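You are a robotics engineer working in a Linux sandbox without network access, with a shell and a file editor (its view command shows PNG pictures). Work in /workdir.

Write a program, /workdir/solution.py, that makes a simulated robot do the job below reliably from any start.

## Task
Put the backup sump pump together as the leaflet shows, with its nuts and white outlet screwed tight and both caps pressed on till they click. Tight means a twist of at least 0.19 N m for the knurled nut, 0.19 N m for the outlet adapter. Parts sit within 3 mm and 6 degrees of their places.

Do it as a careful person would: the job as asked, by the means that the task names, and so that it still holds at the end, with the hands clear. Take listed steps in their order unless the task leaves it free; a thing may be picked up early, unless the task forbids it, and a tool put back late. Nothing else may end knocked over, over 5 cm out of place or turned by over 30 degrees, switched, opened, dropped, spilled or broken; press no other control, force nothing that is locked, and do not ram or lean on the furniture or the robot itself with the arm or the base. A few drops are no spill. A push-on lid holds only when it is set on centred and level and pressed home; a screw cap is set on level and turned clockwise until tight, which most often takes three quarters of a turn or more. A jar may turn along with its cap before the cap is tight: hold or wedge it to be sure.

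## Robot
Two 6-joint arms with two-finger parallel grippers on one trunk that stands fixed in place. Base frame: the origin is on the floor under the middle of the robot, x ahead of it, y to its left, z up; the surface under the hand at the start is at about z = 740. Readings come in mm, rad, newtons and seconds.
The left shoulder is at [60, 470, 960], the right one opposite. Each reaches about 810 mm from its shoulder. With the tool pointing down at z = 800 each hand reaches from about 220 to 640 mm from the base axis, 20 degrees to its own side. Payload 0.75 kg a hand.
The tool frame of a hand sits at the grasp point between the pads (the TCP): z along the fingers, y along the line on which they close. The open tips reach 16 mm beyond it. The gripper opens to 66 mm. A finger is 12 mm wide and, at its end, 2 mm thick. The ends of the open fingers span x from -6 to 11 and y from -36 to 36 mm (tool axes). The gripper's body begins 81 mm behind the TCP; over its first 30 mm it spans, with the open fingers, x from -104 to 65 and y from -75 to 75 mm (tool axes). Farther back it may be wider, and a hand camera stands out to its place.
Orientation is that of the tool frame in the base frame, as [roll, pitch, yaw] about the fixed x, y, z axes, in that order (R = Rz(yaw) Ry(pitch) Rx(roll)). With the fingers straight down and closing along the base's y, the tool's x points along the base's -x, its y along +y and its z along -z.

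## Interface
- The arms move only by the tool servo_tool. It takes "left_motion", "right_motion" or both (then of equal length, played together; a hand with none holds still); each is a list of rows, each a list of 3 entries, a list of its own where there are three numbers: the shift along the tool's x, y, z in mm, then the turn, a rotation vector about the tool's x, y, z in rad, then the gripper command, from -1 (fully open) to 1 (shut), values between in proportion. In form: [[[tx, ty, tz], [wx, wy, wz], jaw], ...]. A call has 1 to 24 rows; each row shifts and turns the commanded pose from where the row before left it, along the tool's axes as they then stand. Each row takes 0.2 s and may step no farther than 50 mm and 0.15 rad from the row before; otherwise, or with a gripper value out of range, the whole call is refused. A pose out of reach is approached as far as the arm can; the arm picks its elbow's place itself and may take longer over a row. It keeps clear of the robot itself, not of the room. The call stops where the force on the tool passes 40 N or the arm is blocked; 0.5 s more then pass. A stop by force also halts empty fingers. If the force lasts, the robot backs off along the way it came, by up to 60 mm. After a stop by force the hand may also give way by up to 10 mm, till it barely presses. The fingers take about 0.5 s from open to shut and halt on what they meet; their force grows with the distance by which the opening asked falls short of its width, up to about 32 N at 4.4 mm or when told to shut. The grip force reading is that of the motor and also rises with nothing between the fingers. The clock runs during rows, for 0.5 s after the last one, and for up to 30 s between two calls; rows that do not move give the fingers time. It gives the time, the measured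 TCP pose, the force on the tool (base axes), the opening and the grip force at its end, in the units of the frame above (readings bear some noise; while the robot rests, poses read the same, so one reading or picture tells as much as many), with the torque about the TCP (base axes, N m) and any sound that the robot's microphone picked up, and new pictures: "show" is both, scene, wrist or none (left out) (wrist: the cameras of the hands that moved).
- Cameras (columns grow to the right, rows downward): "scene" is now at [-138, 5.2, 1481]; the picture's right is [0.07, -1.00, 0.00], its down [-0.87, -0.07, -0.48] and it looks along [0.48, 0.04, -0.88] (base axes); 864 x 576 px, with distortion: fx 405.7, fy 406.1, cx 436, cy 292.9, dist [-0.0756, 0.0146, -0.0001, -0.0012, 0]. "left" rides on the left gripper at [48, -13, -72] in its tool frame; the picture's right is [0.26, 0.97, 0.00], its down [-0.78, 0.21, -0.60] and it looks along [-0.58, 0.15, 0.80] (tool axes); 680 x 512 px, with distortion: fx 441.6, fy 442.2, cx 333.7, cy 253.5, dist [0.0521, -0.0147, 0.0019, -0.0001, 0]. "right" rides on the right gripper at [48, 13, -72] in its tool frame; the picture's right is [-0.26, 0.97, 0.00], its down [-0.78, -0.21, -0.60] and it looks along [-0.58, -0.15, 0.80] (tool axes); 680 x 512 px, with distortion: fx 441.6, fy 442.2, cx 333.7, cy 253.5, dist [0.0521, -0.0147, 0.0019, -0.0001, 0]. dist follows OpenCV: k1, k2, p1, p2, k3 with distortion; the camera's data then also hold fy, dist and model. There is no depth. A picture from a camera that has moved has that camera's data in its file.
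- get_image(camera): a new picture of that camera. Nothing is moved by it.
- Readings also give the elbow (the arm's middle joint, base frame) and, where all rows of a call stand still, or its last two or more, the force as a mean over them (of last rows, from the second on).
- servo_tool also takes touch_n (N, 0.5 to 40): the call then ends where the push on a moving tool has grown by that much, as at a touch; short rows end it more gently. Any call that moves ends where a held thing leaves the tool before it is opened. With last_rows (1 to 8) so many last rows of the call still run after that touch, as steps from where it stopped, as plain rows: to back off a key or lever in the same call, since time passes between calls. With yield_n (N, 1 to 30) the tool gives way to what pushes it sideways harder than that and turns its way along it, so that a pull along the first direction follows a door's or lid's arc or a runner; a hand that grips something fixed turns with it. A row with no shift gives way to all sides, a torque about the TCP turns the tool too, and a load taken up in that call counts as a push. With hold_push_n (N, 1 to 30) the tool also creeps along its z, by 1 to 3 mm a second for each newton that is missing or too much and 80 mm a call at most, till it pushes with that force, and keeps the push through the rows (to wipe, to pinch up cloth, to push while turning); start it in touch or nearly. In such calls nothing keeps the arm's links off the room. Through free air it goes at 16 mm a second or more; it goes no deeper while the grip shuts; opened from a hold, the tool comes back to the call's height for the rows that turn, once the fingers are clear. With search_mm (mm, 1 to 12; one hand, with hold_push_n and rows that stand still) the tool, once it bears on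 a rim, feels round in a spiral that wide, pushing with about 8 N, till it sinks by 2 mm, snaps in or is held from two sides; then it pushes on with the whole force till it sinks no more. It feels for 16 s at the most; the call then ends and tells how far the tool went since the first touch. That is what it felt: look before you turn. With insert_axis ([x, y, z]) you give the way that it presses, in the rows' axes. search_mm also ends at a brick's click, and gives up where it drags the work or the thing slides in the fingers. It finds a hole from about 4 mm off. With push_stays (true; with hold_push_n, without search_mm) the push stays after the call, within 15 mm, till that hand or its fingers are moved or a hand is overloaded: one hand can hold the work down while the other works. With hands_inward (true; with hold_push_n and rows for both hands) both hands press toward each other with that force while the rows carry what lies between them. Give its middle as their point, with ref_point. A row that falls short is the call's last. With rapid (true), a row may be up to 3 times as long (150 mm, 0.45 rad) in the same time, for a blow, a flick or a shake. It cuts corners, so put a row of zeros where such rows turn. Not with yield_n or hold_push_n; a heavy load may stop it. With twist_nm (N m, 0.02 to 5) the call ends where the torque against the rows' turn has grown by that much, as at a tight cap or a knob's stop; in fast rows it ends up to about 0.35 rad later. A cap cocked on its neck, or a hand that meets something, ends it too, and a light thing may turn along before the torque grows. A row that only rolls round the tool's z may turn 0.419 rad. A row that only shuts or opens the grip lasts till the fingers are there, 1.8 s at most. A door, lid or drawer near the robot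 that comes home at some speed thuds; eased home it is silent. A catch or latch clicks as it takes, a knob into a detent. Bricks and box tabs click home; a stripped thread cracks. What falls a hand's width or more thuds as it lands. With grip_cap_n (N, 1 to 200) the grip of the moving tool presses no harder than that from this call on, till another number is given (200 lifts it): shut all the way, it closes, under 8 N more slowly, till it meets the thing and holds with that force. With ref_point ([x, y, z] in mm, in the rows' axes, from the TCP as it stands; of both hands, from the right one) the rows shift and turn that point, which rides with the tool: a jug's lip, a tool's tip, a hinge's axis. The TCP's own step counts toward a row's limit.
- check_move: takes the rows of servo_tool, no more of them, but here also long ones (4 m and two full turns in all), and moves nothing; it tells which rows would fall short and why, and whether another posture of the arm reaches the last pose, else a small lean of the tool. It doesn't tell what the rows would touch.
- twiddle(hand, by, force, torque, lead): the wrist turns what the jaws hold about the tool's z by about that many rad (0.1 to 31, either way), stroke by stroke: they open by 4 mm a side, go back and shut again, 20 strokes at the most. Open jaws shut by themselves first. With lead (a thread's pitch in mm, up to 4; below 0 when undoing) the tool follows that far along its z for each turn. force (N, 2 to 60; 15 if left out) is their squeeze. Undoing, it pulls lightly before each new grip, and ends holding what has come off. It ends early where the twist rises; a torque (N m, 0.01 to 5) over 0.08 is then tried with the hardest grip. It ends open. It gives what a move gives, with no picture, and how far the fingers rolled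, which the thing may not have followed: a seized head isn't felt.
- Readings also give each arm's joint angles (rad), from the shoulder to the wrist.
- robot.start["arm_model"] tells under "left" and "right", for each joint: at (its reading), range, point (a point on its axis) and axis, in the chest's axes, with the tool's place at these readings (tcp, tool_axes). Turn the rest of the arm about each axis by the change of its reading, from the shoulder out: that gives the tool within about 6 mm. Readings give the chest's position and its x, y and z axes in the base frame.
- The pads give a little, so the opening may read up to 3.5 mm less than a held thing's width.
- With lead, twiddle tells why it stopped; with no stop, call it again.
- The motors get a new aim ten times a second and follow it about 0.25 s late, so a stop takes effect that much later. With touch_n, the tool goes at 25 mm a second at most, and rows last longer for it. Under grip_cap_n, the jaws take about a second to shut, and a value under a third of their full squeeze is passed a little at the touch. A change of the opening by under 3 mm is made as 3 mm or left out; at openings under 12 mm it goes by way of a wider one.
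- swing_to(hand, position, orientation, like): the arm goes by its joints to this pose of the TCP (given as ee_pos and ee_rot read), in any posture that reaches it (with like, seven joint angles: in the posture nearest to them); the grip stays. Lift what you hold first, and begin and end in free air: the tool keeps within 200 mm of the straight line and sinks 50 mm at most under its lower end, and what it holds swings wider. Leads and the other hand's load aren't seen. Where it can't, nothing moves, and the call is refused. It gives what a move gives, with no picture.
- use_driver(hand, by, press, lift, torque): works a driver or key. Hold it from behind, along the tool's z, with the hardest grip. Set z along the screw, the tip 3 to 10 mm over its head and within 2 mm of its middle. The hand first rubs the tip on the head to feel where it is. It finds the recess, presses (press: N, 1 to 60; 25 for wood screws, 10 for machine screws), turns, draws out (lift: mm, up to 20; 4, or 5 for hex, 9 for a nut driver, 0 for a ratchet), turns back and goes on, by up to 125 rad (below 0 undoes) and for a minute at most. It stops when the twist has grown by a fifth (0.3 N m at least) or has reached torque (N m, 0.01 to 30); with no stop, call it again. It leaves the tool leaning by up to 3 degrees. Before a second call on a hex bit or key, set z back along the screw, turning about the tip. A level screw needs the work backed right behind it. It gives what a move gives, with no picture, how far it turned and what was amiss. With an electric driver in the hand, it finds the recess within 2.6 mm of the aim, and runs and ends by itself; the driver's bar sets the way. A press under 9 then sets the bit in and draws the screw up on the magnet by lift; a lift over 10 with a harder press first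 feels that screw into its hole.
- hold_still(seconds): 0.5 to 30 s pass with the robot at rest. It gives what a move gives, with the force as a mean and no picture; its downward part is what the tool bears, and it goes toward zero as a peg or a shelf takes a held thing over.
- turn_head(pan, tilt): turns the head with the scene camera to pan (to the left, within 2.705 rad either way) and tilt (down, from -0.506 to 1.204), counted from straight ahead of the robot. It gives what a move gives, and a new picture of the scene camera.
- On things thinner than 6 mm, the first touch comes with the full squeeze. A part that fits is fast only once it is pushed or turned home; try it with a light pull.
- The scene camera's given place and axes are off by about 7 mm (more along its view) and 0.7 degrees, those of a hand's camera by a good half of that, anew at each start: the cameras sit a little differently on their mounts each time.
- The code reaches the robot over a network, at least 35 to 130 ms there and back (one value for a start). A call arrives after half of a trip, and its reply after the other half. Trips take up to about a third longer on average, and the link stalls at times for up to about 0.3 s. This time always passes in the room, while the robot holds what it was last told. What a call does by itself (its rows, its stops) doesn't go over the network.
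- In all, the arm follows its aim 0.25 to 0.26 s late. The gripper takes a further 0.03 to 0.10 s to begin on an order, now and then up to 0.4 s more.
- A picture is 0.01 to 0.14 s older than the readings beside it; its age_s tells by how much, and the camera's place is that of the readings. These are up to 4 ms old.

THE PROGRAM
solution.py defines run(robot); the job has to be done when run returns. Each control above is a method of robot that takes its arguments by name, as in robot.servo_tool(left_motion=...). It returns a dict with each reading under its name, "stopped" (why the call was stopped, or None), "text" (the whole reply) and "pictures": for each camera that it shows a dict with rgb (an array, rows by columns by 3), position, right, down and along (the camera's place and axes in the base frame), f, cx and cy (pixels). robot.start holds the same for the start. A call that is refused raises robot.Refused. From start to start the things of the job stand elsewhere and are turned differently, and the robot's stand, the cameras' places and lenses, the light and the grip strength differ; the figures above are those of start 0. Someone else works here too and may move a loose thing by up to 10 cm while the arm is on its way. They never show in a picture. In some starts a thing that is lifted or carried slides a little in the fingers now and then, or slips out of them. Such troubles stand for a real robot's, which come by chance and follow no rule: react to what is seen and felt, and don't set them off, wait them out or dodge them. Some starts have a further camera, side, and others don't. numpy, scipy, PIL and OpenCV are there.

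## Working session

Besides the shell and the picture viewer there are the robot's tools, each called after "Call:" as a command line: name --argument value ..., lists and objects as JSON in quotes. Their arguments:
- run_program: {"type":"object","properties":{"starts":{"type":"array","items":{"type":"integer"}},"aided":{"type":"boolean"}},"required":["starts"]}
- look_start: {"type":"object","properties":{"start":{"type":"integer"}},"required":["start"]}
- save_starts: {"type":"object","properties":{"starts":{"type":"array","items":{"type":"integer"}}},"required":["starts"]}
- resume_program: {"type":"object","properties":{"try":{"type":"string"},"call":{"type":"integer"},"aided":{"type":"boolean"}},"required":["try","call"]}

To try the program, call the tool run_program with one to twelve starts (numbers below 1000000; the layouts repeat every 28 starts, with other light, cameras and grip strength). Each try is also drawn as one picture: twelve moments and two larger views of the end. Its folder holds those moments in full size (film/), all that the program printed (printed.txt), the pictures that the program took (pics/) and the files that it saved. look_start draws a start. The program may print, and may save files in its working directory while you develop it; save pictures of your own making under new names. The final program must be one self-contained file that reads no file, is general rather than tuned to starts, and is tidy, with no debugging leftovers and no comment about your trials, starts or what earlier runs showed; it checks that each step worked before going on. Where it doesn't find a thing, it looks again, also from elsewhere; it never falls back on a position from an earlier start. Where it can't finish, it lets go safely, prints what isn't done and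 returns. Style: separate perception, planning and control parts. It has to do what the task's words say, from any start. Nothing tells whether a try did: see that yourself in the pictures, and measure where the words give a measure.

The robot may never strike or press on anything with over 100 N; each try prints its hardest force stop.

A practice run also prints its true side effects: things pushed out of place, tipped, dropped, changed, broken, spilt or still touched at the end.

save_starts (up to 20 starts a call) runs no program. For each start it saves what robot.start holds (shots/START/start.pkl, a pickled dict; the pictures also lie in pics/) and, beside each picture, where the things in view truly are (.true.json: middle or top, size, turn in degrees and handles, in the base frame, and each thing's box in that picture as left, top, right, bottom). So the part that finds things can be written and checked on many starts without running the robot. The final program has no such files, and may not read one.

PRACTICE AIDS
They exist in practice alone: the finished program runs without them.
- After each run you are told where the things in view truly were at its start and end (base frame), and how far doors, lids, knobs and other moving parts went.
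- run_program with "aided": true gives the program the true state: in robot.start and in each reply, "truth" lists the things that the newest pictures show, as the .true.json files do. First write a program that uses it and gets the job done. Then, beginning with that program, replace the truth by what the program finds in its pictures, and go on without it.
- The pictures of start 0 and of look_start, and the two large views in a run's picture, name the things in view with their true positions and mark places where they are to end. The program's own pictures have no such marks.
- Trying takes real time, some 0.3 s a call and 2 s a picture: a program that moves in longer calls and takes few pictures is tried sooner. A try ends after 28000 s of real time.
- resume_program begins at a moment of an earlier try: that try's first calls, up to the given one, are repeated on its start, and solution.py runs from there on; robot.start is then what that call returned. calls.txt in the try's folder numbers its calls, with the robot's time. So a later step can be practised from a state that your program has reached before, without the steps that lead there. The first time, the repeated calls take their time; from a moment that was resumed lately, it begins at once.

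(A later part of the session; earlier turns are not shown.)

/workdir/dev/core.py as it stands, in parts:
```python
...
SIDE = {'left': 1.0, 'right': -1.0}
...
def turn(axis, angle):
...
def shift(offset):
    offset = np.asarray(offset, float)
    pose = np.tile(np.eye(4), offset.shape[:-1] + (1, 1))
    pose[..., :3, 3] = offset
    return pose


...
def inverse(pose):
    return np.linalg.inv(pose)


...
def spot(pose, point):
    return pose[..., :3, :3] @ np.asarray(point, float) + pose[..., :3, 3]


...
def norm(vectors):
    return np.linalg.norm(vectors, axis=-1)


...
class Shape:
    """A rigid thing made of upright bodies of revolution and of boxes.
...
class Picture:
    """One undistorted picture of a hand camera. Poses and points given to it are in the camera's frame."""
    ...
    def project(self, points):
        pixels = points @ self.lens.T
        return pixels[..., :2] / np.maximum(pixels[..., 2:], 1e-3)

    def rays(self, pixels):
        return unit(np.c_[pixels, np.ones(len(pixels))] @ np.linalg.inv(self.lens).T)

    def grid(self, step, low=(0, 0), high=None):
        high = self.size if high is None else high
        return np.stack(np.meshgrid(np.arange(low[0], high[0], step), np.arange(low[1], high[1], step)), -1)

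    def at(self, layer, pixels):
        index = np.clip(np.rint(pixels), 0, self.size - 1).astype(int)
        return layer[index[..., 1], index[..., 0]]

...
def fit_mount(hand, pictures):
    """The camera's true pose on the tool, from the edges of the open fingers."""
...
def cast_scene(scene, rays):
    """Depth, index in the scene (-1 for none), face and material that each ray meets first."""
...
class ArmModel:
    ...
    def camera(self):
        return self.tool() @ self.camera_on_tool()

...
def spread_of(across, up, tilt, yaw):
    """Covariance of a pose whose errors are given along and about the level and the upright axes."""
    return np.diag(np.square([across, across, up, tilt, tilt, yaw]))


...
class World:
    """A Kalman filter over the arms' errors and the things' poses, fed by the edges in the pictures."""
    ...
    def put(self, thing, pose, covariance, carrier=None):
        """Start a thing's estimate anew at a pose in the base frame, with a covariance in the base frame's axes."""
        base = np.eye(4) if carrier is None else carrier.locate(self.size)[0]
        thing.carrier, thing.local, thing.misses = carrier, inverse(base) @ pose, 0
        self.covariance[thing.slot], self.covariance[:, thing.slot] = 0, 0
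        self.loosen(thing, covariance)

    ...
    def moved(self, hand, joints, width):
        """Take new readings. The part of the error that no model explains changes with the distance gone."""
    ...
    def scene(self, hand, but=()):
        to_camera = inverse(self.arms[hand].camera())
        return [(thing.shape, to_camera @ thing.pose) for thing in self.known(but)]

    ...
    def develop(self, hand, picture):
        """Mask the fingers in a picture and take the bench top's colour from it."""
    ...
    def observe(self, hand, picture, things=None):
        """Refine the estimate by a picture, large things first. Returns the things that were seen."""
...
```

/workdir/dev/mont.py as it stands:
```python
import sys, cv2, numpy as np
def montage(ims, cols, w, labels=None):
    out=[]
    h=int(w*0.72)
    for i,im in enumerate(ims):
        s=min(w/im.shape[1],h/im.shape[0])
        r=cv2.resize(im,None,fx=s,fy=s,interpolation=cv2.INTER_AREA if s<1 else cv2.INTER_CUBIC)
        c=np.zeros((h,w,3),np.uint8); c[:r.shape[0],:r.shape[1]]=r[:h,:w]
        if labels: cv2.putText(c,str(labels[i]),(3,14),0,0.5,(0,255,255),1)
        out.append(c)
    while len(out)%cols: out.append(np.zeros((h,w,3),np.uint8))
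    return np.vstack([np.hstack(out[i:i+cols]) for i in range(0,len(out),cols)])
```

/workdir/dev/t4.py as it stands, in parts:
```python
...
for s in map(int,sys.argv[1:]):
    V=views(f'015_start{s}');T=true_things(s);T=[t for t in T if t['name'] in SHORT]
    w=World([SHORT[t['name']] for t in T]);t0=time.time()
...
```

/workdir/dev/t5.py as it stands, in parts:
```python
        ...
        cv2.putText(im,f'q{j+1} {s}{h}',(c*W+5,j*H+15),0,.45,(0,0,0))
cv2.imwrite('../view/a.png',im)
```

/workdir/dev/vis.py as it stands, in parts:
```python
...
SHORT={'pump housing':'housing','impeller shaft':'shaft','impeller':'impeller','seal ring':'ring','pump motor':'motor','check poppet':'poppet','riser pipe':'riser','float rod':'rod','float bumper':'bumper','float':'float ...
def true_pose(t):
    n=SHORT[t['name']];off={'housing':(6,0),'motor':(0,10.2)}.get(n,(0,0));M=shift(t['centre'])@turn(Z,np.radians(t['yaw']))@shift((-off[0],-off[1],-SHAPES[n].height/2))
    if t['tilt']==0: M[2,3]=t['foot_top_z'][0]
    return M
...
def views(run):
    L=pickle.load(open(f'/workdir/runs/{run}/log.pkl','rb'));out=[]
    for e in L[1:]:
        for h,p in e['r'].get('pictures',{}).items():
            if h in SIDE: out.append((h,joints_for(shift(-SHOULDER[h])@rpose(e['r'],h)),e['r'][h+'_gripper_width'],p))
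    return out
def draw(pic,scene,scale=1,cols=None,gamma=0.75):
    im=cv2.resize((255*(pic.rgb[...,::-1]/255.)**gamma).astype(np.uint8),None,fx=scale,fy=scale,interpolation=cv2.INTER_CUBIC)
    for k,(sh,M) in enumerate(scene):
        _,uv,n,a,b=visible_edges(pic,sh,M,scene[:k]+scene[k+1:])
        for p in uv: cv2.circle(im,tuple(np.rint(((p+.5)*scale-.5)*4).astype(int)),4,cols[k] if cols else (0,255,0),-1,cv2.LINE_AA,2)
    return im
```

View /workdir/view/a.png

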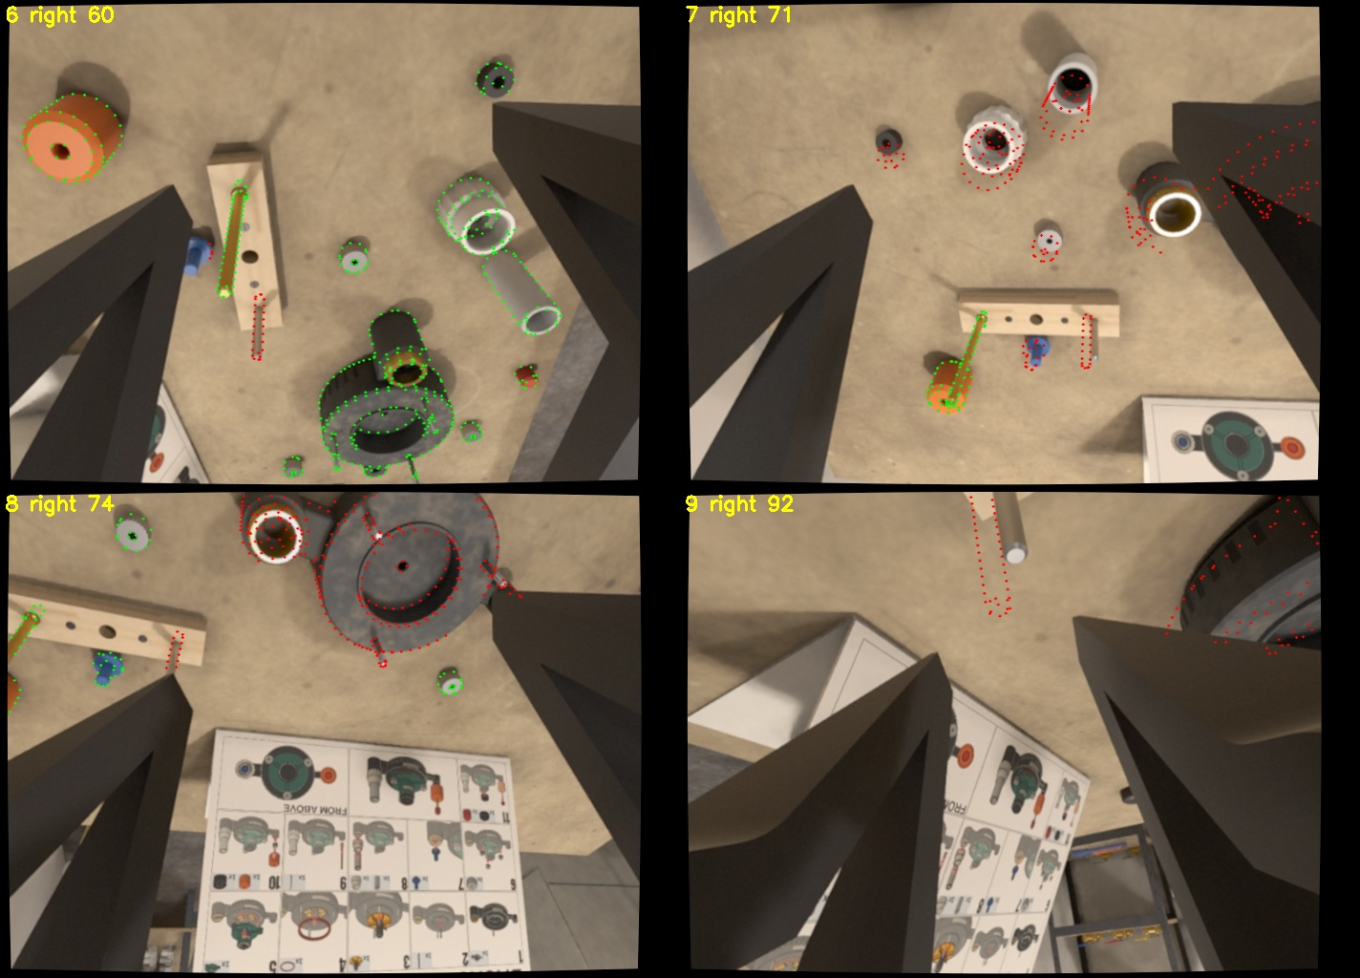

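```bash
cd /workdir/dev; cat > t11.py <<'EOF'
from vis import *
import core
ims=[]
def rack(L=80,W=16,H=23): return Shape(*[(x,0,['dark',(r,H+.1),(0,H+.1)]) for x,r in((-60,4.5),(-30,3),(0,6),(30,3),(60,4.5))],boxes=[((-L,-W,0),(L,W,H),0,'wood')])
tones=[];sht=[]
for s in (1,8,12,22):
    V=views(f'015_start{s}');T=true_things(s);T=[t for t in T if t['name'] in SHORT]
    w=World([SHORT[t['name']] for t in T])
    for th,t in zip(w.things,T): w.put(th,true_pose(t),spread_of(.6,.3,.002,.01) if t['tilt']==0 else spread_of(1,3,.15,.01))
    t0=time.time()
    for h in SIDE: w.arms[h].mount=fit_mount(h,[Picture(v[3]) for v in V if v[0]==h][:4])
    print('mount',time.time()-t0);n=0
    for h,q,wd,p in V:
        w.moved(h,q,wd);pic=w.develop(h,Picture(p));seen=w.observe(h,pic)
        if h=='right' and w['rod'] in seen and n<3:
            M=inverse(w.arms[h].camera())@shift(w['rod'].place+(0,60,-4))@turn(Z,np.pi/2);c=pic.project(spot(M,(0,0,30)));R=rack()
            im=draw(pic,[(R,M)]+w.scene(h),3);c=(c*3).astype(int);x0,y0=np.clip(c-(330,240),0,[2040-660,1536-480]);ims.append(im[y0:y0+480,x0:x0+660]);n+=1
            px=pic.grid(1).reshape(-1,2);px=px[norm(px-c/3)<140];_,own,face,mat=cast_scene([(R,M)]+w.scene(h),pic.rays(px));m=(own==0)&(mat==1)&pic.at(pic.free,px);tt=pic.at(pic.tone,px[m])-pic.bench;print(s,np.percentile(tt,[15,50,85],axis=0).T.ravel())
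cv2.imwrite('../view/a.png',montage(ims[:9],3,520))
EOF
python t11.py
```

```text
mount 0.5149843692779541
1 [ 0.04  0.3   0.34 -0.    0.01  0.03 -0.03  0.01  0.01]
1 [ 0.03  0.28  0.33 -0.    0.01  0.03 -0.03  0.01  0.02]
1 [-0.29  0.19  0.3   0.    0.01  0.06 -0.06 -0.01  0.01]
mount 0.4406554698944092
8 [ 0.02  0.29  0.34 -0.    0.    0.03 -0.03  0.01  0.02]
8 [-0.02  0.25  0.31 -0.    0.01  0.03 -0.03  0.01  0.02]
8 [-0.39  0.15  0.28  0.    0.02  0.07 -0.06 -0.    0.02]
mount 0.45039963722229004
12 [-0.2   0.27  0.33 -0.    0.01  0.07 -0.06  0.01  0.02]
12 [ 0.03  0.31  0.35 -0.    0.01  0.04 -0.04  0.    0.01]
12 [ 0.04  0.27  0.31 -0.    0.01  0.03 -0.03  0.01  0.02]
mount 0.502680778503418
22 [-0.4  -0.02  0.23 -0.04  0.02  0.07 -0.07 -0.02  0.03]
22 [-0.35  0.19  0.26 -0.03 -0.01  0.08 -0.06  0.01  0.02]
22 [-0.44  0.09  0.26 -0.03  0.01  0.08 -0.06 -0.    0.02]
```

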